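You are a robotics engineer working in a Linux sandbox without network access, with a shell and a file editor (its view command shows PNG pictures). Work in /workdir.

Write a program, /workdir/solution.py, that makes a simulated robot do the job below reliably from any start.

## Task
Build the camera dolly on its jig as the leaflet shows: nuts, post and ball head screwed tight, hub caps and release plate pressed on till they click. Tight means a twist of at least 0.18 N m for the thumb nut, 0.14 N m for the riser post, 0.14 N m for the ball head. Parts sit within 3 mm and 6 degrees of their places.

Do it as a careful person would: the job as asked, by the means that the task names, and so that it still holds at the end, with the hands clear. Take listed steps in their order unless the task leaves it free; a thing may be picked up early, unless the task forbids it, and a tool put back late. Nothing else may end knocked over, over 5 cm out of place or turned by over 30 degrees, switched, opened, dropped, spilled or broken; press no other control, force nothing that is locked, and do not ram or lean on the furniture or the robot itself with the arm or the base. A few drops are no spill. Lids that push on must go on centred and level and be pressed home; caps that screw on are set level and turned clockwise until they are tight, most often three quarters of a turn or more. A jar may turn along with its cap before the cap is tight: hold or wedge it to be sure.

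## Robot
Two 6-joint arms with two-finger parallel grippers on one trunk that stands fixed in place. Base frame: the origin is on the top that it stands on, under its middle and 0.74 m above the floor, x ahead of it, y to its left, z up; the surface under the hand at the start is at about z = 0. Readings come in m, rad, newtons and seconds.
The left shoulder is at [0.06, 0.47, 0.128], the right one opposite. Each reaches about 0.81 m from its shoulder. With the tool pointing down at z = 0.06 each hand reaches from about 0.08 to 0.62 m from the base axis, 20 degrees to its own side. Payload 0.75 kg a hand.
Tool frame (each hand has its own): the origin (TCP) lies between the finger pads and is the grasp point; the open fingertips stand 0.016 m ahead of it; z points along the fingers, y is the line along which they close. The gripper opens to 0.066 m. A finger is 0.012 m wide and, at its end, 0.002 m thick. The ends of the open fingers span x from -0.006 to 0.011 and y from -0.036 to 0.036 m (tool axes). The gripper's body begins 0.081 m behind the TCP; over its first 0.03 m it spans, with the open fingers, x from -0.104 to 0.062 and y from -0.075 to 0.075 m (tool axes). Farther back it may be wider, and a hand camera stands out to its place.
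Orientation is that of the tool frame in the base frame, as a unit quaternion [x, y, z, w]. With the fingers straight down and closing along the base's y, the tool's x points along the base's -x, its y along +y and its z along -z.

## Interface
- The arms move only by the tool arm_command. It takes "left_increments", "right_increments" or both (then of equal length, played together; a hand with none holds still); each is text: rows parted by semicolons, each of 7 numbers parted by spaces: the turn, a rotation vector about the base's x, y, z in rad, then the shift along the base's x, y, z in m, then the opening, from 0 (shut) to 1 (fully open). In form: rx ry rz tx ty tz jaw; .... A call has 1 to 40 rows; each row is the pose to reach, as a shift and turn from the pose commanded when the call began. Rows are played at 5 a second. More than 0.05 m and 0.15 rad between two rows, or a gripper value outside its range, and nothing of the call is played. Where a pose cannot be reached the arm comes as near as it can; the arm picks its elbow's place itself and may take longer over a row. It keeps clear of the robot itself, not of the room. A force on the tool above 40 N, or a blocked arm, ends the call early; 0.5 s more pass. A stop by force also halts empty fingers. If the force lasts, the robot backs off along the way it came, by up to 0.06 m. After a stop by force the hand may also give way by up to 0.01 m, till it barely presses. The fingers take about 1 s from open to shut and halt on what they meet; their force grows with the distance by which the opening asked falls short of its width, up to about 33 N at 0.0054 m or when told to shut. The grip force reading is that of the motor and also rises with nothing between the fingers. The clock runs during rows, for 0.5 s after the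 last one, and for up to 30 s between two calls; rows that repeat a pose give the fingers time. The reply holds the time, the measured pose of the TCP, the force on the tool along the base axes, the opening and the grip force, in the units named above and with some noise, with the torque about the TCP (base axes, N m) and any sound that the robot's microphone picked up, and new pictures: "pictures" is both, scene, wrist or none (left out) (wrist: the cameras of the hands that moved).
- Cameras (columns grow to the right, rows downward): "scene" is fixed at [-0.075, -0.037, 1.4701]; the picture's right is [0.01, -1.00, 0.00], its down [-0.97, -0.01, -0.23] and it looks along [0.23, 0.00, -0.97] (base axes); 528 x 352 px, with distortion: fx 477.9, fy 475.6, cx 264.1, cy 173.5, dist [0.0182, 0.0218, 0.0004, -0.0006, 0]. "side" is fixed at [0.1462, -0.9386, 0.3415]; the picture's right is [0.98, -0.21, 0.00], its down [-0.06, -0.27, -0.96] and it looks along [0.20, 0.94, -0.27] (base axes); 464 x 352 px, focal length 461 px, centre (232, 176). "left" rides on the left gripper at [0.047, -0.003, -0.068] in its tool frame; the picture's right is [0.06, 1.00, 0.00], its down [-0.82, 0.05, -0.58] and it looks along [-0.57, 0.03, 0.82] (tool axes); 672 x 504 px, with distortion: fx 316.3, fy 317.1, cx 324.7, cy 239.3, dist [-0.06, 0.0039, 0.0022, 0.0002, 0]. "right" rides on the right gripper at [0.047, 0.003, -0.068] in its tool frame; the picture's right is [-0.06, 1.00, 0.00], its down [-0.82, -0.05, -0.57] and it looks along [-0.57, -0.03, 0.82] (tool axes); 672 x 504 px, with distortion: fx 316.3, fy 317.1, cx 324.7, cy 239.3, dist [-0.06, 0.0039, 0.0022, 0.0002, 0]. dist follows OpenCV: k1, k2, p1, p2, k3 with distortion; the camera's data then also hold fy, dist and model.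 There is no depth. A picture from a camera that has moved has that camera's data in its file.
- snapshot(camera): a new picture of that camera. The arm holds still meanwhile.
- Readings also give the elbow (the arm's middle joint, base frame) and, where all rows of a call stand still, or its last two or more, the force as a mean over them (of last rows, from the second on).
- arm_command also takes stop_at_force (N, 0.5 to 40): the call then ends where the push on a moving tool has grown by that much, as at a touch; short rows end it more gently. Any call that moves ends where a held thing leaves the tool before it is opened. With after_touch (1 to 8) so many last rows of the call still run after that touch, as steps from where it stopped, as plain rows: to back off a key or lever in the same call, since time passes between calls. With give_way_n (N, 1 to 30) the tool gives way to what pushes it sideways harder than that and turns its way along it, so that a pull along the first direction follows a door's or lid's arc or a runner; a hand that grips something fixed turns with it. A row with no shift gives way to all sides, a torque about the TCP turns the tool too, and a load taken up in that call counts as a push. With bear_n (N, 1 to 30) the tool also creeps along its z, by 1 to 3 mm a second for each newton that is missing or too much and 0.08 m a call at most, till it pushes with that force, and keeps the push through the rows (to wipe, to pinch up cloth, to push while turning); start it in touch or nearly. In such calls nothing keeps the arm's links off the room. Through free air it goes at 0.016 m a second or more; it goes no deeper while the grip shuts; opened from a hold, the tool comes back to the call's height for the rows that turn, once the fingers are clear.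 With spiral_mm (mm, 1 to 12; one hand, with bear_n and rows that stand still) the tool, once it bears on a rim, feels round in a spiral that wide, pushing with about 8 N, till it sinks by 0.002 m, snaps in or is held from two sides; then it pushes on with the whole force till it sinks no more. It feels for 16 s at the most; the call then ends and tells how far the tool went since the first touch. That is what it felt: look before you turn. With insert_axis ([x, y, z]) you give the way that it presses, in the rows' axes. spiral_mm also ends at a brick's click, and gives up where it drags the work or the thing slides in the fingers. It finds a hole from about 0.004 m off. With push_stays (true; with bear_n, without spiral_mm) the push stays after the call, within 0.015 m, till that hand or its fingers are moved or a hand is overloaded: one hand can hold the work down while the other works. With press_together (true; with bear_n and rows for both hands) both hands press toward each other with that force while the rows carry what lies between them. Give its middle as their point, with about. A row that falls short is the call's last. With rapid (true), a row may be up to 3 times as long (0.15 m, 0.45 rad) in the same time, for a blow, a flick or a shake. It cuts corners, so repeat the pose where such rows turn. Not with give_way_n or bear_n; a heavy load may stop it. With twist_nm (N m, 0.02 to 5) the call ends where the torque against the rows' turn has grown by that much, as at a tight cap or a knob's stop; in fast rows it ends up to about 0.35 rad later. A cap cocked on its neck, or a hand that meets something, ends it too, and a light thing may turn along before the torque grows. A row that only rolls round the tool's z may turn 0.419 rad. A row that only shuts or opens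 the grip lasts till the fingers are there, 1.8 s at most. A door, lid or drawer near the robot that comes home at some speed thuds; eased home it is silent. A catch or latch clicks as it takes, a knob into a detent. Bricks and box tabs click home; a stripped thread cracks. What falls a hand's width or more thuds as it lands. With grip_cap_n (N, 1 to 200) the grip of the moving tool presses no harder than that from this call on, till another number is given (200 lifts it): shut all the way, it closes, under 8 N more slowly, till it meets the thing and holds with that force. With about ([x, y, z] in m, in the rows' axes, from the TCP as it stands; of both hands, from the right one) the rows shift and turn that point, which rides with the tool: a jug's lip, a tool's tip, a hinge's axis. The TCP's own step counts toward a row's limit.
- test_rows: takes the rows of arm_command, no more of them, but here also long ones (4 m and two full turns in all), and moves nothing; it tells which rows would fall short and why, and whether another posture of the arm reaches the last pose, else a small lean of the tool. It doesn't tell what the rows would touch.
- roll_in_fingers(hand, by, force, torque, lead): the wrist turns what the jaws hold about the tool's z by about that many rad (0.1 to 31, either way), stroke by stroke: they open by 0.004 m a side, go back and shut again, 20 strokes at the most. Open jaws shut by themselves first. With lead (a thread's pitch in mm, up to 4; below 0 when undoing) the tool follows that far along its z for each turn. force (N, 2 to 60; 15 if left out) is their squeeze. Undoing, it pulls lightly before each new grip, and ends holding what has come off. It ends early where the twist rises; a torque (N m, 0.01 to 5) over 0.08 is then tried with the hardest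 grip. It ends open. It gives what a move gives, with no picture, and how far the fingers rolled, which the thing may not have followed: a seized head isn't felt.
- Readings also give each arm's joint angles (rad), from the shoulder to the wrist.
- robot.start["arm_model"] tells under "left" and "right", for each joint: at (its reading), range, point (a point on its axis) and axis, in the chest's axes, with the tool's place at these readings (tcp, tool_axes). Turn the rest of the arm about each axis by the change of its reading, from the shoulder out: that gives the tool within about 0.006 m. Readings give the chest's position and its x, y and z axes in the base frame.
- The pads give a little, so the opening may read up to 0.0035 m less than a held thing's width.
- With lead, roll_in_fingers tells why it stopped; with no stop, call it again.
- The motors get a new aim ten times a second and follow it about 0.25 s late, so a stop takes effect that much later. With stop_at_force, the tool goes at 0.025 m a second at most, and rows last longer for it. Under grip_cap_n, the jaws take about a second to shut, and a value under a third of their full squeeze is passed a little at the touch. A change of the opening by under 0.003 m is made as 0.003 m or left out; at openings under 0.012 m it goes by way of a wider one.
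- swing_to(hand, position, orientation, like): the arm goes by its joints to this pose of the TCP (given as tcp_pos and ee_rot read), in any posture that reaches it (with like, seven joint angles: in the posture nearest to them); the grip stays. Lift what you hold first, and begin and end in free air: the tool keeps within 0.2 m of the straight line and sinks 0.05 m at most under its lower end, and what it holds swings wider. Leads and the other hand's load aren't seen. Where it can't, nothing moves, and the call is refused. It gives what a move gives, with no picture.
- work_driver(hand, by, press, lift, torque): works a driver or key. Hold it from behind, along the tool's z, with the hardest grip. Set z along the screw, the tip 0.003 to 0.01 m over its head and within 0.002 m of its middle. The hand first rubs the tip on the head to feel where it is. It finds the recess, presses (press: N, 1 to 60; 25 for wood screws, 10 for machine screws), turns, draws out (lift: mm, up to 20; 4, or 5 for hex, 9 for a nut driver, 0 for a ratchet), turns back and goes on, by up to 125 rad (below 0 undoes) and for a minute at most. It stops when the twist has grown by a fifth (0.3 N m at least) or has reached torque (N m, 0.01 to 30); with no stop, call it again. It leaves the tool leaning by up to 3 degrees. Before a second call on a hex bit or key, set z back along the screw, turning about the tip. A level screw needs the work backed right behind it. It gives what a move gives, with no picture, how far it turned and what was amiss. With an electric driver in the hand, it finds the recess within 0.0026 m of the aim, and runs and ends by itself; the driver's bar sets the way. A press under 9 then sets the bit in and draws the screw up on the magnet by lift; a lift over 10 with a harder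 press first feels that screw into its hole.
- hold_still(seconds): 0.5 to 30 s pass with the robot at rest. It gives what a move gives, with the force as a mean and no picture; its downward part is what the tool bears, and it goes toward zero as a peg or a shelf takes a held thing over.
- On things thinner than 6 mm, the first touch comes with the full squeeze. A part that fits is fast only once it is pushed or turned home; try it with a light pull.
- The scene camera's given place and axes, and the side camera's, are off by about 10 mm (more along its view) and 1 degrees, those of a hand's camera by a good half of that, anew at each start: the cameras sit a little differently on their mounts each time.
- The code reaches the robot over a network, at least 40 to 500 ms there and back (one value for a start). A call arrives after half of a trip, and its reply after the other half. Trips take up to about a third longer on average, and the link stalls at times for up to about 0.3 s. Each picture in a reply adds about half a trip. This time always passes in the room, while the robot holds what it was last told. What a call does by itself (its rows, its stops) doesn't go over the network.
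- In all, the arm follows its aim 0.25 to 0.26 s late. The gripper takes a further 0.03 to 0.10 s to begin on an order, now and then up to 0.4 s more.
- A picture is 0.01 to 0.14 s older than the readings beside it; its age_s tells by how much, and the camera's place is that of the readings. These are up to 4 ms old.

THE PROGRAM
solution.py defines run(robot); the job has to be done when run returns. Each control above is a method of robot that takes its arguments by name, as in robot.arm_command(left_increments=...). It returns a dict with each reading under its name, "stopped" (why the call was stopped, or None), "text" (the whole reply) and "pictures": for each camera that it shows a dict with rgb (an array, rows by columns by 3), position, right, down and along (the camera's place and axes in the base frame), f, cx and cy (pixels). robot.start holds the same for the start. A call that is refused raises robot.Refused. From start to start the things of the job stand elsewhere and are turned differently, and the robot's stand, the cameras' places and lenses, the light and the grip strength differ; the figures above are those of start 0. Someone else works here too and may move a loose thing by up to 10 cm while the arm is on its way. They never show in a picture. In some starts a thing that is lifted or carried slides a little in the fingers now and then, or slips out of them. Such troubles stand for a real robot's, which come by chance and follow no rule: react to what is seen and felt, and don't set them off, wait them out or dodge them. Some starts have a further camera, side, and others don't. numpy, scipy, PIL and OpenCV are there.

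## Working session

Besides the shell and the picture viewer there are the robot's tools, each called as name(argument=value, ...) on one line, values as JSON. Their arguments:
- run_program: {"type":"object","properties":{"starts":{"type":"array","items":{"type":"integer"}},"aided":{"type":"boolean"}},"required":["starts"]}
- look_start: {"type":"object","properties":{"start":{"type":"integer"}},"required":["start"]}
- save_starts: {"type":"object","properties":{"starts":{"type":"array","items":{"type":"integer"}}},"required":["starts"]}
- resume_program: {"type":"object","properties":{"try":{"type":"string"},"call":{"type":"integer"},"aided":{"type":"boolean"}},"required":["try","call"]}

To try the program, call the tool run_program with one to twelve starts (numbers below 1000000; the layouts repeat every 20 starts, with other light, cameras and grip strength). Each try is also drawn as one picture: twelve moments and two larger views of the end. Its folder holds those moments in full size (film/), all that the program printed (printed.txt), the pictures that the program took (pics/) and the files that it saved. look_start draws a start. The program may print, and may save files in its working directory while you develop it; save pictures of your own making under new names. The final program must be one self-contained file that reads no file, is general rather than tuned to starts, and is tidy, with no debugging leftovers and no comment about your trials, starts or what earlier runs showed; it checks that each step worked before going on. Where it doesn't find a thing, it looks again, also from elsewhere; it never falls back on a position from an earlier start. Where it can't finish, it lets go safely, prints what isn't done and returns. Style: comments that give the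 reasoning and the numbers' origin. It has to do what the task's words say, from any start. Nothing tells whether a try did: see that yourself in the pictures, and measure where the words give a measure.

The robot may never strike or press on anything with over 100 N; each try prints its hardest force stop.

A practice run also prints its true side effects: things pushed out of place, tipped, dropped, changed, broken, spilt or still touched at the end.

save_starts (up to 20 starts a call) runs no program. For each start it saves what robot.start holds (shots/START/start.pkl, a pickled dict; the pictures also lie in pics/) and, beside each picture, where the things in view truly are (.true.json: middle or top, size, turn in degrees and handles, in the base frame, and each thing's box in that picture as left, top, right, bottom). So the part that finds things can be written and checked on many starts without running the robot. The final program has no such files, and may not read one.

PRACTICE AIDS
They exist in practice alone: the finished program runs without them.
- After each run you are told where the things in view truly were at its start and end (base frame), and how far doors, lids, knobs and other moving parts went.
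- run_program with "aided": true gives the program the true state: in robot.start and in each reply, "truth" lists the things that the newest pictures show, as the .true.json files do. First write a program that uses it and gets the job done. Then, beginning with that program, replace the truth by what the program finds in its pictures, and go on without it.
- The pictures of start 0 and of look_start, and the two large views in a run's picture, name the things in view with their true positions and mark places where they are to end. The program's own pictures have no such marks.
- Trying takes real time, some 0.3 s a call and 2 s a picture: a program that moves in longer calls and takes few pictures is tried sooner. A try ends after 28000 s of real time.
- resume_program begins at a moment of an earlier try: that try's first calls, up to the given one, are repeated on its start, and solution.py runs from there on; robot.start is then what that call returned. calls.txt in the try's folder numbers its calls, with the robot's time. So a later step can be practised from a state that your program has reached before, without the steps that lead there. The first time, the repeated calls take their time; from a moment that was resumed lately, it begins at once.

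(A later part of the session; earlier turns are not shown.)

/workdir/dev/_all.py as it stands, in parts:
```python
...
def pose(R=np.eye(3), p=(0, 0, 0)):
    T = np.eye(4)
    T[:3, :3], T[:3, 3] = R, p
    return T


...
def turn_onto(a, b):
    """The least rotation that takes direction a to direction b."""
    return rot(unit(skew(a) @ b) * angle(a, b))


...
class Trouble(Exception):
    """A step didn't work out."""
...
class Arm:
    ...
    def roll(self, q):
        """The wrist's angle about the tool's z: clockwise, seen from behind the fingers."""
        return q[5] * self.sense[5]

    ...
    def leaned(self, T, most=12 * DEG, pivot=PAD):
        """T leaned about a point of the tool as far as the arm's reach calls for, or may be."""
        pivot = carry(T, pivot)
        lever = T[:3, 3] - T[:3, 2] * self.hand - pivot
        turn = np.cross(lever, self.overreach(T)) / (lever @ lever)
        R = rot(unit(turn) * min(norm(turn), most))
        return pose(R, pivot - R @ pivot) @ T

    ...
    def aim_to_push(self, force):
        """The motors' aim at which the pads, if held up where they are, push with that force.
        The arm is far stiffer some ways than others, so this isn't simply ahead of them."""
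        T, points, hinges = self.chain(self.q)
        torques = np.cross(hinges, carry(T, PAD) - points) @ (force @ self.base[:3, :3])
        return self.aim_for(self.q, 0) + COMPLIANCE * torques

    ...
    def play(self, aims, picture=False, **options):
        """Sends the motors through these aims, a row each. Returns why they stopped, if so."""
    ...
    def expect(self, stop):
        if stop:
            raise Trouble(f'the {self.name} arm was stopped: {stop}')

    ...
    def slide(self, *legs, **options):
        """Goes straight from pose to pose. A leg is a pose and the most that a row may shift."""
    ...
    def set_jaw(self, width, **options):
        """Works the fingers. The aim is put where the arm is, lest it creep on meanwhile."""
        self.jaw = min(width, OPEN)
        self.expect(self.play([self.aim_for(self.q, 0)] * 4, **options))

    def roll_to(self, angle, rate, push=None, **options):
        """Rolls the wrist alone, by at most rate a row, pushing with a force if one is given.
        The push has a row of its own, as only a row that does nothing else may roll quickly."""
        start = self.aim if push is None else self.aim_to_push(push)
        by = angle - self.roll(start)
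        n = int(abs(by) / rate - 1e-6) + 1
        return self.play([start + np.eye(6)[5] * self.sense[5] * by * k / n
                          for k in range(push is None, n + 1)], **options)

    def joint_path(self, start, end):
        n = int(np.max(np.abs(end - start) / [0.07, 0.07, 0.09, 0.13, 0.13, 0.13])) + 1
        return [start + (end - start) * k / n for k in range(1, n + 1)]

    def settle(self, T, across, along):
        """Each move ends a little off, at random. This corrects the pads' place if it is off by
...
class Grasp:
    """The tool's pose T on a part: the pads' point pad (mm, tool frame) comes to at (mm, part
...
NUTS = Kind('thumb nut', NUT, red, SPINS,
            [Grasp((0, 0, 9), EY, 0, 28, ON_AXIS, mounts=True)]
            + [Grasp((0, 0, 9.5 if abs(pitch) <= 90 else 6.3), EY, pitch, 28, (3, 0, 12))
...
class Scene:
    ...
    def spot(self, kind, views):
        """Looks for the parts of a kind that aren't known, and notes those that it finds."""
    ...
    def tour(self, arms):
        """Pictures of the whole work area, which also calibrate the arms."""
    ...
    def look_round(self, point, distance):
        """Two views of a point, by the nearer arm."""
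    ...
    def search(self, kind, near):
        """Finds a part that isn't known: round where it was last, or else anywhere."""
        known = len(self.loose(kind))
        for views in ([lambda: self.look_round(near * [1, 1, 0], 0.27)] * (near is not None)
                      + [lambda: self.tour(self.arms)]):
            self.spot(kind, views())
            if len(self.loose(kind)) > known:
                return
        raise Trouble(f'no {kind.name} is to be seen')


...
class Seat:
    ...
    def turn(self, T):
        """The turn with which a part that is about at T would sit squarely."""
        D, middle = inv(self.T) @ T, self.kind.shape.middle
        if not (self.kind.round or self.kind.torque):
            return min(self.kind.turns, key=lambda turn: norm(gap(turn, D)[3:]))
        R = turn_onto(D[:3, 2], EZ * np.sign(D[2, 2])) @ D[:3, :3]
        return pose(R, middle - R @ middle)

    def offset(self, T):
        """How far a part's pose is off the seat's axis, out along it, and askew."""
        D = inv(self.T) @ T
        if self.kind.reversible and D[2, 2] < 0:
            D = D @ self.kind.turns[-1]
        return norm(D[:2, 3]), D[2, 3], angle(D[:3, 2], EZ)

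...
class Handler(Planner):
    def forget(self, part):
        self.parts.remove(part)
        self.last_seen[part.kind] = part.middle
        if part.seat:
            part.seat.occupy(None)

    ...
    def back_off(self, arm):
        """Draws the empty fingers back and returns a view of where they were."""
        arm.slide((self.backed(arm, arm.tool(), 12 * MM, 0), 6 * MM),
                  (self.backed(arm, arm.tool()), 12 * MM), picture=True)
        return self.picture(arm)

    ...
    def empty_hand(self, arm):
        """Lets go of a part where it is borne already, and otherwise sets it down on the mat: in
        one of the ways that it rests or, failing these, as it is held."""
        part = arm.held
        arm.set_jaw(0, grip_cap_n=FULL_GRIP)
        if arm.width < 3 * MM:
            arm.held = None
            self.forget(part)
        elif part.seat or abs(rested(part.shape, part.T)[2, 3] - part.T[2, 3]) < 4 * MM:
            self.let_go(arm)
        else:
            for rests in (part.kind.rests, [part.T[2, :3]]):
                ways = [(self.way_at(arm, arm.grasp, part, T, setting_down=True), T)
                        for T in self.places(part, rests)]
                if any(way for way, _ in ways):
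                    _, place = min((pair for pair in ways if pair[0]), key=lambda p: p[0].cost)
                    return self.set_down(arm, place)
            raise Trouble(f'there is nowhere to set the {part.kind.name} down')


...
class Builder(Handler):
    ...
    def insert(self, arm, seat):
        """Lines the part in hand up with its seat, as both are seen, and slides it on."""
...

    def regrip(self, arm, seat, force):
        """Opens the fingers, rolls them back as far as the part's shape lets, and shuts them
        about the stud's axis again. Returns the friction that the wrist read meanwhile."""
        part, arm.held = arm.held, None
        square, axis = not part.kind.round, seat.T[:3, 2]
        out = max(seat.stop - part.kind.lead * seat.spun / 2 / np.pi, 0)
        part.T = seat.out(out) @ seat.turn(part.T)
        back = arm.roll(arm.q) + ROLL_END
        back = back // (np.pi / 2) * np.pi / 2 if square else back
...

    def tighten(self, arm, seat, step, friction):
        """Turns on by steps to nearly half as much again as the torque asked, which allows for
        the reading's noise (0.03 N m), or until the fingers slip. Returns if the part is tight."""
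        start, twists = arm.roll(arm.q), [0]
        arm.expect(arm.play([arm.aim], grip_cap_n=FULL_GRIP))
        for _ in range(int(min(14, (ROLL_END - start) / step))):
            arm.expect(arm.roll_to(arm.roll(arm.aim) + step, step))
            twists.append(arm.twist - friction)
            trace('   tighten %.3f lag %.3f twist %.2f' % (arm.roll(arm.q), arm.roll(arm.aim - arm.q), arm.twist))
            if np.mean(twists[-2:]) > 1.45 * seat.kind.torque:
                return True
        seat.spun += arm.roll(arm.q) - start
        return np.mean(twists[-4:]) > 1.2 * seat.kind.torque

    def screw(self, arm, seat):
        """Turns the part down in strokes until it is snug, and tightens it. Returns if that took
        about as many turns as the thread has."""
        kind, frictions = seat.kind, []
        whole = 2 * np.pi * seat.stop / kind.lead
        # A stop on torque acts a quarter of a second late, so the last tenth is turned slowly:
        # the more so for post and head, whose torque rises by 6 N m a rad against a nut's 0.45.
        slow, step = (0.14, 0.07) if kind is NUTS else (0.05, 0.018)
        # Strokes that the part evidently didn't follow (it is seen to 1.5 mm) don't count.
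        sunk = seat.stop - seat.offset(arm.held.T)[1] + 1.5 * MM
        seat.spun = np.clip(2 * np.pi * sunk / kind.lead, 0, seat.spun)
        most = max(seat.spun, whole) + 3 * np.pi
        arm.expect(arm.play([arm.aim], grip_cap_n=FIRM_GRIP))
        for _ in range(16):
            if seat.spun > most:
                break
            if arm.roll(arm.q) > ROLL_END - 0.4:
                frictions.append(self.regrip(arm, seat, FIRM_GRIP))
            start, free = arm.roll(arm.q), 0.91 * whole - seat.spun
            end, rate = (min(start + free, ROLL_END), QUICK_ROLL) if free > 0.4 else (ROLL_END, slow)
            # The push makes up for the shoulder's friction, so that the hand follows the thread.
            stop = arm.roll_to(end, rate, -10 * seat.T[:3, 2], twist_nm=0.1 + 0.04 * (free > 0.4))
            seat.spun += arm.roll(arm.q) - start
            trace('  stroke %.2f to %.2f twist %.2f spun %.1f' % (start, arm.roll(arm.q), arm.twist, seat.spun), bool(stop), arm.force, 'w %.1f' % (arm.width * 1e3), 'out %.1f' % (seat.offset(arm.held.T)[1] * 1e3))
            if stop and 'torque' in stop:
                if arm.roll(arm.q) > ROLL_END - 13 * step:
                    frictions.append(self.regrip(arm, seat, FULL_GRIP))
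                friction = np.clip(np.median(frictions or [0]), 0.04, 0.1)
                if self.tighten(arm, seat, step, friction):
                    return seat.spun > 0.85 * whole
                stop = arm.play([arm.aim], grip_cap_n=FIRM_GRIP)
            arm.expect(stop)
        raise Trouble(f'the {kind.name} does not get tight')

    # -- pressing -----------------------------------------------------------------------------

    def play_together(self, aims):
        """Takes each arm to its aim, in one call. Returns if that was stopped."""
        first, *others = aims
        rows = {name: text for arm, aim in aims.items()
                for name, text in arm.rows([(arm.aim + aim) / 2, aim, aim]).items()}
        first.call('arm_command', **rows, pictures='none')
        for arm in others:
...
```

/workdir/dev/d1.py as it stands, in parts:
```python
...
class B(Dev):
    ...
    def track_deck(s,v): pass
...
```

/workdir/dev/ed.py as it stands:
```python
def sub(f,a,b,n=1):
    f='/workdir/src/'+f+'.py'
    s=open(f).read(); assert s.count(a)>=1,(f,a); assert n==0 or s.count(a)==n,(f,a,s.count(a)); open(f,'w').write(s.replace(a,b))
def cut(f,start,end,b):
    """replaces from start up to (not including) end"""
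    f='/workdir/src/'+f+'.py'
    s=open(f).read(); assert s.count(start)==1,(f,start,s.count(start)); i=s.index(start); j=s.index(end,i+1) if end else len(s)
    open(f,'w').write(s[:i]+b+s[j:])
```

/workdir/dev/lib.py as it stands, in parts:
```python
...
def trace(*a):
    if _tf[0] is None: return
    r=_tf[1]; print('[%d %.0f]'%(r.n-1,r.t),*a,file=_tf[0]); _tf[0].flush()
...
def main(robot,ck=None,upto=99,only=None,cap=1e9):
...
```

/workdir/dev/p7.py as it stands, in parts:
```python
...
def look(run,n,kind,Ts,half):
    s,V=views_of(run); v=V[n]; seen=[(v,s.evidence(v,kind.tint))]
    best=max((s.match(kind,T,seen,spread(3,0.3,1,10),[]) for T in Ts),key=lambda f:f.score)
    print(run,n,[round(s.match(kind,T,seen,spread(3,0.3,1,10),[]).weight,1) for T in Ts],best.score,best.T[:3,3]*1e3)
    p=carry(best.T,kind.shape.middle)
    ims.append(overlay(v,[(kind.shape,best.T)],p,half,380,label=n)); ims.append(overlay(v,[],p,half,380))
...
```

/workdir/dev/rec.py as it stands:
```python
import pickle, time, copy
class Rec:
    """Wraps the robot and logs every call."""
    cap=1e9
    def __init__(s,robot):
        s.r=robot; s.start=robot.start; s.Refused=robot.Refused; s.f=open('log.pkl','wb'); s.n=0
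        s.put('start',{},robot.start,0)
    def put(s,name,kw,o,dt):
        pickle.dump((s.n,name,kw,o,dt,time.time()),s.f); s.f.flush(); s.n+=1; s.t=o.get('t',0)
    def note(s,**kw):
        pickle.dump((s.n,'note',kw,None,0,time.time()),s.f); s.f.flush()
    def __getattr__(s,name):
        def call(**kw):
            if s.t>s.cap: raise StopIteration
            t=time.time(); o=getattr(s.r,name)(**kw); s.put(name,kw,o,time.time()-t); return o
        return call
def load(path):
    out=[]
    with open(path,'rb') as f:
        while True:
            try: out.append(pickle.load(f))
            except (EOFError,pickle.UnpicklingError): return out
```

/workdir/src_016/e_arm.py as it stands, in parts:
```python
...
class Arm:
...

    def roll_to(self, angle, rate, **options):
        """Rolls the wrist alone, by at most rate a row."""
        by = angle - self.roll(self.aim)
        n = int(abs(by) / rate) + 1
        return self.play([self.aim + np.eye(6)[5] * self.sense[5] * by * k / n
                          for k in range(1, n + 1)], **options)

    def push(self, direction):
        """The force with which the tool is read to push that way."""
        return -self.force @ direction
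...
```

```bash
cd /workdir/dev; grep -c SLID ../runs/018_*/trace.txt; awk '{n=substr($1,2)+0} n>=86 && n<=101' ../runs/018_start18/trace.txt | grep -v "twin\|settle" | sed 's/  */ /g' | cut -c1-140; sed -n 60,186p ../src/b_view.py
```

```text
../runs/018_start0/trace.txt:1
../runs/018_start14/trace.txt:0
../runs/018_start17/trace.txt:2
../runs/018_start18/trace.txt:1
../runs/018_start2/trace.txt:1
../runs/018_start7/trace.txt:0
[86 258] stroke -2.87 to -1.91 twist 0.01 spun 28.1 True [-0.30 -0.70 0.10] w 0.0 out 2.5
[86 258] TROUBLE the right arm was stopped: stopped in row 4 (right hand): the held thing left the tool; the commanded pose is now the measu
[88 262] view right 2072 True [-13.93 -6.15 0.29 0.78 -1.03 -24.45] SLID
[89 267] view right 1733 True [ 0.27 -0.05 0.01 0.52 0.53 0.42] 
[91 278] view left 2081 True [ 0.25 -0.29 -0.26 0.57 -0.01 -0.05] 
[92 280] view left 2027 True [-0.38 -0.05 -0.25 0.27 -0.93 -0.02] 
[93 284] view left 2991 True [-0.04 0.21 0.21 -2.73 -0.08 1.34] 
[94 287] view left 2558 True [-0.06 -0.43 0.02 0.11 0.44 -0.01] 
[95 293] view left 2069 True [-0.03 0.01 -0.02 -1.86 0.77 0.27] 
[96 300] view left 2538 True [ 0.06 -0.10 0.09 0.27 -0.12 -0.37] 
[97 305] view right 2317 True [ 0.17 -0.15 -0.25 -0.67 -0.28 -0.10] 
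[98 308] view right 2437 True [ 0.01 -0.31 0.10 0.93 0.43 0.63] 
[99 312] view right 2094 True [ 0.06 -0.40 0.08 0.30 0.21 0.29] 
[100 315] view right 1803 True [-0.22 -0.43 0.06 1.13 -0.72 -0.30] 
[101 321] view right 2523 True [ 0.03 0.06 0.05 -1.25 -0.04 -0.07] 
                                     self.dist, None, None, (3, 15, 1e-7)).reshape(-1, 2)
        return np.c_[xy, np.ones(len(xy))]

    def on_level(self, pixels, z):
        """Where the pixels' rays meet the level z (rays that don't sink end far away)."""
        d = self.rays(pixels) @ self.T[:3, :3].T
        return self.T[:3, 3] + d * ((z - self.T[2, 3]) / np.minimum(d[:, 2], -1e-3))[:, None]

    def grid_points(self):
        """Rays of points on thin bright lines over green, the normals of the planes that these
        lines span with the lens, and the lines' boldness."""
        ground = cv2.morphologyEx(self.smooth, cv2.MORPH_OPEN, np.ones((7, 7), np.uint8))
        ok = cv2.erode(greenish(ground).astype(np.uint8), np.ones((7, 7), np.uint8),
                       borderValue=0) > 0
        g = np.log(cv2.GaussianBlur(self.rgb.astype(np.float32).mean(2), (0, 0), 1.2) + 8)
        gx, gy = cv2.Sobel(g, -1, 1, 0) / 8, cv2.Sobel(g, -1, 0, 1) / 8
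        xx, yy, xy = (cv2.Sobel(g, -1, i, j) / 4 for i, j in ((2, 0), (0, 2), (1, 1)))
        a, b, c = (cv2.GaussianBlur(m, (0, 0), 2) for m in
                   (xx * xx - yy * yy, 2 * xy * (xx + yy), xx * xx + yy * yy + 2 * xy * xy))
        bend = (xx + yy) / 2 - np.hypot((xx - yy) / 2, xy)
        # A line curves the brightness one way only; crossings and grain do so both ways.
        at = np.nonzero(ok & (bend < -0.008) & (np.hypot(a, b) > 0.75 * c))
        across = np.arctan2(b[at], a[at]) / 2
        n = np.c_[np.cos(across), np.sin(across)]
        to_crest = -n * ((gx[at] * n[:, 0] + gy[at] * n[:, 1]) / bend[at])[:, None]
        keep = np.flatnonzero(np.abs(to_crest).max(1, initial=0) <= 0.6)
        if len(keep) < 80:
            return None
        keep = keep[::1 + len(keep) // 3000]
        pixels = np.c_[at[1], at[0]][keep] + to_crest[keep]
        rays = self.rays(pixels)
        planes = np.cross(rays, self.rays(pixels + n[keep, ::-1] * [-1, 1]))
        return rays, planes / np.linalg.norm(planes, axis=1)[:, None], -bend[at][keep]

    def place(self, lines, expected, cov):
        """Takes the pose that the grid's lines tell, or else the one expected (with covariance
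        cov). Returns what the lines tell of it (an information matrix), or None."""
        self.T, info = expected, None
        unsure = np.any(np.sqrt(cov.diagonal()) > np.repeat([3 * MM, 0.7 * DEG], 3))
        if lines is not None and (not unsure or len(lines[0]) > 500 and self.lock_on_grid(
                *lines[:2]) and self.pick_cell(*lines, expected, cov)):
            info = self.fit_grid(*lines[:2], cov)
        miss = gap(self.T, expected)
        self.on_grid = info is not None and miss @ np.linalg.solve(cov, miss) < 60
        self.T = self.T if self.on_grid else expected
        return info if self.on_grid else None

    def lock_on_grid(self, rays, planes):
        """Brings a pose that is some degrees off onto the grid, up to whole cells: first on a
        small patch, where a wrong tilt does little harm, then on more and more of it."""
        for width in (0.15, 0.08, 0.04):
            N = planes @ self.T[:3, :3].T
            axis = (np.abs(N[:, 0]) <= np.abs(N[:, 1])).astype(int)    # what each line measures
            r, J = np.where(axis == 0, N[:, 1], N[:, 0]), np.where(axis == 0, N[:, 0], -N[:, 1])
            w = 1 / (1 + (r / width) ** 2) ** 2
            self.T = nudged(self.T, [0, 0, 0, 0, 0, -(w * J) @ r / ((w * J) @ J)])
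        D = rays @ self.T[:3, :3].T
        u = D[:, :2] / np.maximum(-D[:, 2:], 0.1)
        heights = self.T[2, 3] - MAT_Z + np.arange(-30, 30, 1.5) * MM
        apart = np.linalg.norm(u - u[::len(u) // 60, None], axis=2) * heights.mean()
        apart = apart[(apart < 0.05).sum(1).argmax()]
        # At the right height, the lines' distances from the lens all have the same phase.
        waves = np.exp(2j * np.pi * np.outer(heights, (u / PITCH)[np.arange(len(u)), axis])
                       - (apart / 0.04) ** 2)
        sums = np.stack([waves[:, axis == k].sum(1) for k in (0, 1)], 1)
        best = np.abs(sums).sum(1).argmax()
        xy = (np.array([0.5, 0]) - np.angle(sums[best]) / 2 / np.pi) * PITCH
        xy += np.round((self.T[:2, 3] - xy) / PITCH) * PITCH
        self.T = pose(self.T[:3, :3], [*xy, heights[best] + MAT_Z])
        for radius in (0.04, 0.06, 0.09, 0.14, 0.22, 1):
            near = apart < radius
            fitted = self.fit_grid(rays[near], planes[near], np.diag([4e-4] * 3 + [2e-3] * 3), 9)
        return fitted is not None

    def pick_cell(self, rays, planes, boldness, expected, cov):
        """Shifts the pose by the whole cells that best agree with the expected pose, with the
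        mat's outline and with its pattern of bold and faint lines. Returns if that was clear."""
        cells = np.arange(-9, 10)
        small = cv2.medianBlur(self.rgb, 7)[::4, ::4]
        rows, cols = np.indices(small.shape[:2])
        P = self.on_level(4 * np.c_[cols.ravel(), rows.ravel()], MAT_Z)
        red, green = (small[..., k].ravel().astype(float) for k in (0, 1))
        vote = greenish(small).ravel() - 0.7 * ((red > 1.5 * green) & (red > 25) & (red < 170))
        inside = [np.abs(P[:, k] + cells[:, None] * PITCH[k]) < MAT_HALF[k] for k in (0, 1)]
        score = (inside[0] * vote) @ inside[1].T / 10
        N, D = planes @ self.T[:3, :3].T, rays @ self.T[:3, :3].T
        across = (np.abs(N[:, 0]) <= np.abs(N[:, 1])) & (D[:, 2] < -0.3)
        y = self.T[1, 3] + (D[across, 1] * (MAT_Z - self.T[2, 3]) / D[across, 2])
        line = np.round(y / PITCH[1]).astype(int) + 19
        if len(np.unique(line)) > 5:
            score += [20 * np.corrcoef(boldness[across], BOLDNESS[(line + k) % 5])[0, 1]
                      for k in cells]
        shifts = np.stack(np.meshgrid(cells, cells, indexing='ij'), -1) * PITCH
        miss = gap(self.T, expected) + np.pad(shifts, ((0, 0), (0, 0), (0, 4)))
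        score -= (miss @ np.linalg.inv(cov) * miss).sum(-1) / 2
        self.T = shifted(self.T, [*shifts.reshape(-1, 2)[score.argmax()], 0])
        return score.max() - np.sort(score.ravel())[-2] > 8

    def fit_grid(self, rays, planes, prior_cov, spare=0):
        """Refines the pose on the lines. Returns what they alone tell of it (an information
        matrix), or None with the pose as it was if they don't agree with it. While the cell is
        in doubt, spare lines are allowed for beyond the printed ones."""
        start, prior, i = self.T, np.linalg.inv(prior_cov), np.arange(len(rays))
        N = planes @ start[:3, :3].T
        axis = (np.abs(N[:, 0]) <= np.abs(N[:, 1])).astype(int)
        T = start
        for width in (8, 5, 3, 2, 1.2, 0.7, 0.5, 0.5):      # pixels
            D = rays @ T[:3, :3].T
            D[:, 2] = np.minimum(D[:, 2], -0.05)
            depth = (MAT_Z - T[2, 3]) / D[:, 2]
            P = T[:3, 3] + D * depth[:, None]
            off = []
            for k, lines in enumerate(LINES):
                n = np.clip(np.round((P[:, k] - lines[0]) / PITCH[k]), -spare,
                            len(lines) - 1 + spare).astype(int)
                off.append(P[:, k] - (lines[0] + n * PITCH[k] if spare else lines[n]))
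            g = np.eye(3)[axis] - np.outer(D[i, axis] / D[:, 2], EZ)
            scale = self.f / (depth * np.linalg.norm((g @ T[:3, :3])[:, :2], axis=1))
            r = np.where(axis == 0, *off) * scale
            J = np.c_[g, np.cross(P - T[:3, 3], g)] * scale[:, None]
            w = 1 / (1 + (r / width) ** 2) ** 2 / max(width, 1) ** 2
            info = J.T @ (J * w[:, None])
            T = nudged(T, np.linalg.solve(info + prior, prior @ gap(start, T) - J.T @ (w * r)))
        if (np.abs(r) < (1.3 if spare else 0.7)).mean() < 0.6:
            return None
        self.T = T
        return info
```

```bash
cd /workdir/runs; grep -h "TROUBLE" 015*/trace.txt 016*/trace.txt | sed 's/\[[0-9 ]*\] //' | cut -c1-100 | sort | uniq -c | sort -rn | head -20; echo; for r in 016_start*; do echo -n "$r: "; grep "^\[[0-9 ]*\]    w \|stroke" $r/trace.txt | head -32 | awk '/stroke/{printf "(%s) ", $NF} /   w /{gsub(/[\[\]]/," "); printf "%s@%.0f ", $4, $7}'; echo; done | cut -c1-330
```

```text
     15 TROUBLE the thumb nut is not home
      7 TROUBLE the fingers closed to 22 mm on a hub cap
      7 TROUBLE something lies where a part was to be set down
      6 TROUBLE there is no way to take a hub cap to its place
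      4 TROUBLE the thumb nut does not go on
      4 TROUBLE the ball head cannot be gripped on its stud
      3 TROUBLE the wheel does not go on
      3 TROUBLE the ball head in the fingers cannot be made out
      3 TROUBLE no ball head is to be seen
      3 TROUBLE a riser post is not where it was
      3 TROUBLE a ball head is not where it was
      1 TROUBLE the thumb nut took only 0.20 N m
      1 TROUBLE the thumb nut in the fingers cannot be made out
      1 TROUBLE the thumb nut cannot be gripped on its stud
      1 TROUBLE the thumb nut came off its stud
      1 TROUBLE the left arm was stopped: stopped in row 4 (left hand): the held thing left the tool; the co
      1 TROUBLE the hub cap did not click
      1 TROUBLE the fingers closed to 9 mm on a ball head
      1 TROUBLE the ball head is not home
      1 TROUBLE the ball head does not go on

016_start0: (26.9) 27.7@1 (27.6) 27.7@4 (27.7) 27.4@3 (27.4) 27.0@2 (27.0) 27.4@2 (27.0) 27.6@0 (25.9) 27.0@-2 
016_start1: (24.0) 24.2@0 (23.8) 23.8@2 (23.5) 24.0@-1 (23.8) 23.5@-2 (43.8) 48.0@-2 48.4@-2 48.0@-1 (43.6) 44.7@-2 (0.0) 47.5@-1 (0.0) 44.9@-1 (0.0) 42.0@-3 48.0@-1 45.1@-1 (0.0) 47.5@1 (0.0) 48.0@-1 48.8@0 50.8@0 
016_start10: (26.7) 27.5@1 (27.0) 27.8@2 (27.5) 27.5@3 (27.5) 27.0@1 (27.0) 27.0@2 (27.0) 27.3@0 (27.0) 27.0@1 (1.1) 17.3@7 27.0@-1 (25.9) 25.9@-0 
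016_start11: (24.1) 24.1@2 (24.1) 23.7@1 (23.7) 23.7@2 (22.6) 22.9@2 
016_start14: (26.8) 27.4@4 (27.2) 27.5@3 (27.2) 27.5@1 (27.2) 27.5@3 (27.2) 27.5@-1 (27.4) 27.5@0 (27.2) 27.5@2 (27.4) 26.5@1 
016_start15: (24.0) 23.8@2 (23.5) 23.8@1 (23.5) 24.0@-1 (24.0) 23.2@0 (47.5) 44.7@-0 (43.7) 48.0@1 (47.8) 51.0@-2 (43.7) 47.3@-1 
016_start17: (23.5) 23.7@3 (23.7) 23.9@1 (23.7) 24.4@3 (23.7) 23.7@1 (43.7) 48.3@-2 48.3@-2 47.8@-1 (47.6) 43.9@1 (43.7) 48.3@1 48.3@2 48.1@2 (43.7) 48.1@0 47.8@1 (47.6) 43.2@1 
016_start18: (26.9) 27.8@0 (26.9) 27.5@2 (26.9) 27.5@-1 (26.9) 27.5@1 (26.9) 27.5@-0 (26.9) 27.5@0 (27.2) 27.5@-1 (27.2) 27.2@2 
016_start2: (26.8) 27.6@1 (27.2) 27.6@4 (27.6) 27.6@1 (27.6) 27.2@3 (26.8) 27.2@2 (26.8) 27.6@3 (27.2) 26.8@2 (0.0) 0.0@8 0.0@8 0.0@9 
016_start22: (23.5) 24.0@1 (23.8) 24.2@1 (24.2) 24.2@2 (23.8) 23.5@1 (43.8) 48.2@-3 48.2@-2 48.2@-1 (43.6) 48.0@-0 47.7@1 (47.7) 47.7@2 (43.8) 48.0@1 47.7@2 (47.7) 43.3@1 
016_start3: (26.9) 27.4@2 (27.0) 27.5@2 (26.9) 27.5@1 (27.5) 27.7@0 (27.7) 27.5@2 (27.5) 26.9@-0 (26.2) 27.0@1 
016_start7: (23.9) 23.8@2 (23.6) 23.8@1 (23.6) 24.1@2 (23.6) 23.6@1 
```

```bash
cd /workdir/runs; for r in 016_start* 018_start*; do echo $r $(stat -c %y $r/c00.ck 2>/dev/null | cut -c12-19) $(stat -c %y $r/trace.txt | cut -c12-19) $(tail -1 $r/printed.txt | cut -c1-60); done; cat ../solution.py; ls 018_start18 | grep -v "^o"
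```

```text
016_start0 13:10:56 13:48:52 mounted 5 t 501 calls 182 cpu 61
016_start1 13:11:54 13:38:29 mounted 1 t 502 calls 161 cpu 46
016_start10 13:12:26 13:50:23 mounted 5 t 503 calls 212 cpu 58
016_start11 13:11:07 13:34:57 mounted 1 t 505 calls 110 cpu 61
016_start14 13:12:25 13:47:29 mounted 6 t 449 calls 169 cpu 64
016_start15 13:12:10 13:43:36 mounted 3 t 490 calls 168 cpu 89
016_start17 13:09:42 13:43:35 mounted 1 t 473 calls 165 cpu 56
016_start18 13:11:26 13:44:33 mounted 3 t 503 calls 182 cpu 43
016_start2 13:11:55 13:39:55 mounted 1 t 388 calls 149 cpu 47
016_start22 13:10:25 13:41:28 mounted 2 t 501 calls 178 cpu 49
016_start3 13:12:20 13:42:43 mounted 4 t 480 calls 141 cpu 73
016_start7 13:12:27 13:27:39 mounted 1 t 310 calls 85 cpu 60
018_start0 16:14:58 17:03:22 mounted 2 t 640 calls 219 cpu 86
018_start14 16:15:10 17:19:14 mounted 3 t 966 calls 237 cpu 121
018_start17 16:14:51 17:03:51 mounted 2 t 632 calls 206 cpu 101
018_start18 16:14:57 16:35:09 mounted 2 t 328 calls 103 cpu 52
018_start2 16:15:20 16:48:19 mounted 2 t 428 calls 140 cpu 354
018_start7 16:15:28 16:53:02 mounted 2 t 398 calls 138 cpu 62
import sys,os
sys.path.insert(0,'/workdir/dev')
from lib import *
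def run(robot):
    main(robot,cap=1700)
c00.ck
c01.ck
c02.ck
calls.txt
film
film.png
log.pkl
pics
printed.txt
solution.py
trace.txt
```

```bash
cd /workdir/dev; cat ed.py; python3 - <<'E'
from ed import *
cut('e_arm','    def roll_to(','    def joint_path(','''    def roll_to(self, angle, rate, **options):
        """Rolls the wrist by at most rate a row. The rows do nothing else: only then may they be
        quick, and only then does a stop on torque watch the roll."""
        by = angle - self.roll(self.aim)
        n = int(abs(by) / rate - 1e-6) + 1
        return self.play([self.aim + np.eye(6)[5] * self.sense[5] * by * k / n
                          for k in range(1, n + 1)], **options)

''')
sub('f_kind','Grasp((0, 0, 9), EY, 0, 28, ON_AXIS, mounts=True)','Grasp((0, 0, 10.5), EY, 0, 28, ON_AXIS, mounts=True)')
cut('i_build','    def regrip(','    def tighten(','''    def regrip(self, arm, seat):
        """Opens the fingers, rolls them back as far as the part's shape lets, and shuts them
        about the stud's axis again."""
        part, arm.held = arm.held, None
        square, axis = not part.kind.round, seat.T[:3, 2]
        out = max(seat.stop - part.kind.lead * seat.spun / 2 / np.pi, 0)
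        part.T = seat.out(out) @ seat.turn(part.T)
        back = arm.roll(arm.q) + ROLL_END
        back = back // (np.pi / 2) * np.pi / 2 if square else back
        R = turn_onto(arm.tool()[:3, 2], -axis) @ arm.tool()[:3, :3]
        # The fingers hold it a little nearer to its foot while it is still high on the thread,
        # which leaves them room for error both ways.
        at = seat.out(out / 2 + arm.grasp.T[2, 3])[:3, 3]
        tool, tolerance = arm.leaned(pose(rot(axis * back) @ R, at), 4.5 * DEG), 1.6 * MM + out / 3
        wide = OPEN if square else arm.grasp.width + 12 * MM
        arm.set_jaw(wide)
        # Swept round where they are, the fingers would catch on an axle or on a part's corners.
        above = pose(R, at + axis * (18 if square else 5) * MM)
        arm.slide((arm.leaned(above, 5.5 * DEG), 4 * MM))
        trace('   above', gap(arm.tool(), above)[:3] * 1e3)
        arm.expect(arm.roll_to(arm.roll(arm.q) - back, QUICK_ROLL))
        arm.slide((tool, 4 * MM))
        for _ in range(3):
            arm.settle(tool, 1.8 * MM, tolerance)
            trace('   regrip', gap(arm.tool(), tool) * 1e3, arm.force, 'bend %.2f' % (arm.q[2] - arm.crook))
            arm.set_jaw(0, grip_cap_n=FIRM_GRIP)
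            trace('   w %.1f' % (arm.width * 1e3), gap(arm.tool(), tool)[:3] * 1e3, arm.force, '%.2f' % arm.twist)
            # The square clamp's two widths differ by 3.3 mm.
            if (abs(arm.width - arm.grasp.width) < (6.5 if square else 4.5) * MM
                    and abs(gap(tool, arm.tool())[:3] @ axis) < tolerance + 1.5 * MM):
                arm.held, arm.grip = part, inv(arm.tool()) @ part.T
                return
            arm.set_jaw(wide)
        self.back_off(arm)
        raise Trouble(f'the {part.kind.name} cannot be gripped on its stud')

    def bear_down(self, arm, seat, grip):
        """A light push keeps the deck down in its jig and lets the hand follow the thread."""
        arm.expect(arm.play([arm.aim_to_push(-7 * seat.T[:3, 2])], grip_cap_n=grip))

''')
cut('i_build','    def tighten(','    # -- pressing','''    def tighten(self, arm, seat, step, friction):
        """Turns on by steps to nearly half as much again as the torque asked, which allows for
        the reading's noise (0.03 N m), or until the fingers slip. Returns if the part is tight."""
        if arm.roll(arm.q) > ROLL_END - 13 * step:
            self.regrip(arm, seat)
        self.bear_down(arm, seat, FULL_GRIP)
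        start, twists = arm.roll(arm.q), [0]
        for _ in range(12):
            arm.expect(arm.roll_to(arm.roll(arm.aim) + step, step))
            twists.append(arm.twist - friction)
            trace('   tighten %.3f lag %.3f twist %.2f' % (arm.roll(arm.q), arm.roll(arm.aim - arm.q), arm.twist))
            if np.mean(twists[-2:]) > 1.45 * seat.kind.torque:
                return True
        seat.spun += arm.roll(arm.q) - start
        return np.mean(twists[-4:]) > 1.2 * seat.kind.torque

    def screw(self, arm, seat):
        """Turns the part down in strokes until it is snug, and tightens it. Returns if that took
        about as many turns as the thread has."""
        kind, idle_twists = seat.kind, [0.04]       # the wrist's own friction, as it usually is
        whole = 2 * np.pi * seat.stop / kind.lead
        # A stop on torque acts a quarter of a second late, so the last tenth is turned slowly:
        # the more so for post and head, whose torque rises by 6 N m a rad against a nut's 0.45.
        slow, step = (0.14, 0.07) if kind is NUTS else (0.05, 0.018)
        # Strokes that the part evidently didn't follow (it is seen to 1.5 mm) don't count.
        sunk = seat.stop - seat.offset(arm.held.T)[1] + 1.5 * MM
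        seat.spun = np.clip(2 * np.pi * sunk / kind.lead, 0, seat.spun)
        most = max(seat.spun, whole) + 3 * np.pi
        for _ in range(16):
            if seat.spun > most:
                break
            if arm.roll(arm.q) > ROLL_END - 0.4:
                self.regrip(arm, seat)
            self.bear_down(arm, seat, FIRM_GRIP)
            start, free = arm.roll(arm.q), 0.91 * whole - seat.spun
            if free > 0.4:
                stop = arm.roll_to(min(start + free, ROLL_END), QUICK_ROLL, twist_nm=0.14)
            else:
                stop = arm.roll_to(ROLL_END, slow, twist_nm=0.1)
            seat.spun += arm.roll(arm.q) - start
            trace('  stroke %.2f to %.2f twist %.2f spun %.1f' % (start, arm.roll(arm.q), arm.twist, seat.spun), bool(stop), arm.force, 'w %.1f' % (arm.width * 1e3), 'out %.1f' % (seat.offset(arm.held.T)[1] * 1e3))
            if not stop:
                idle_twists.append(arm.twist)
            elif 'torque' not in stop:
                arm.expect(stop)
            elif self.tighten(arm, seat, step, np.clip(np.median(idle_twists), 0.04, 0.1)):
                return seat.spun > 0.85 * whole
        raise Trouble(f'the {kind.name} does not get tight')

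''')
sub('i_build','''        if arm.width < 3 * MM:
            arm.held = None
            self.forget(part)
        elif part.seat or abs(''','''        if arm.width < 3 * MM and not part.seat:
            arm.held = None
            self.forget(part)
        elif part.seat or abs(''')
sub('g_scene','''        for views in ([lambda: self.look_round(near * [1, 1, 0], 0.27)] * (near is not None)
                      + [lambda: self.tour(self.arms)]):
            self.spot(kind, views())
            if len''','''        for look in ([lambda: self.look_round(near * [1, 1, 0], 0.27)] * (near is not None)
                     + [lambda: self.tour(self.arms)]):
            views = look()
            self.track_deck(views)
            self.spot(kind, views)
            if len''')
E
grep -n "regrip(" ../src/*.py; sed -n 1,80p d1.py
```

```text
def sub(f,a,b,n=1):
    f='/workdir/src/'+f+'.py'
    s=open(f).read(); assert s.count(a)>=1,(f,a); assert n==0 or s.count(a)==n,(f,a,s.count(a)); open(f,'w').write(s.replace(a,b))
def cut(f,start,end,b):
    """replaces from start up to (not including) end"""
    f='/workdir/src/'+f+'.py'
    s=open(f).read(); assert s.count(start)==1,(f,start,s.count(start)); i=s.index(start); j=s.index(end,i+1) if end else len(s)
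    open(f,'w').write(s[:i]+b+s[j:])
../src/i_build.py:289:    def regrip(self, arm, seat):
../src/i_build.py:333:            self.regrip(arm, seat)
../src/i_build.py:361:                self.regrip(arm, seat)
from q1 import *
from sim import Dry
import lib,os
os.makedirs('/tmp/dry',exist_ok=True); os.chdir('/tmp/dry')
n=int(sys.argv[1]); s0=scene(n); np.random.seed(n)
class D(Dry):
    def arm_command(s,**k):
        hs=[h for h in ('left','right') if h+'_increments' in k]
        for h in hs:
            o=Dry.arm_command(s,**{x:v for x,v in k.items() if 'incr' not in x or h in x}); a=[a for a in S.arms if a.name==h][0]
            o[h+'_gripper_width']=a.jaw if a.jaw else cur[0]
            o[h+'_moment']=[0,0,0.5*(a.jaw==0)*(np.random.rand()<0.7)]
        o['stopped']='the torque grew' if 'twist_nm' in k and k['twist_nm']<0.11 and np.random.rand()<0.7 else None
        o['text']='heard: snap' if S.seat and S.seat.kind in (CAPS,PLATES) and S.pressing and np.random.rand()<0.5 else ''
        return o
cur=[0]
class B(Dev):
    seat=None; pressing=False
    def sight(s,p,T,*a,**k): return Match(T,0.8,10)
    def mount(s,seat,arms): s.seat=seat; return Dev.mount(s,seat,arms)
    def track_deck(s,v): pass
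    def press(s,d):
        s.pressing=True; Dev.press(s,d); s.pressing=False
    def grab(s,part,way): cur[0]=way.grasp.width; return Dev.grab(s,part,way)
lib.greenish=lambda rgb: np.ones(rgb.shape[:2],bool)
View.grid_points=lambda s:None
lib.FRICTION[:]=0; lib.FRICTION_PER_LOAD[:]=0; lib.COMPLIANCE[:]*=0.1
r=begin(D(n)); S=B(r); S.parts=s0.parts; S.leaflet=s0.leaflet
for a,b in zip(S.arms,s0.arms): a.set_calibration(b.calibration); a.resync()
S.build(); S.withdraw(); print(r.t,r.n,time.process_time())
```

```bash
cd /workdir/dev; timeout 300 python3 d1.py 3 2>&1 | tail -5; cat > ../solution.py <<'E'
import sys,os
sys.path.insert(0,'/workdir/dev')
from lib import *
def run(robot):
    n=int(os.getcwd().split('start')[-1])
    main(robot,cap=620,only={0,2,4,5,8,9} if n in (18,2,0,14,7,10) else {12,13,14})
E
```

```text
800.4999999999999 411 17.334864764
```

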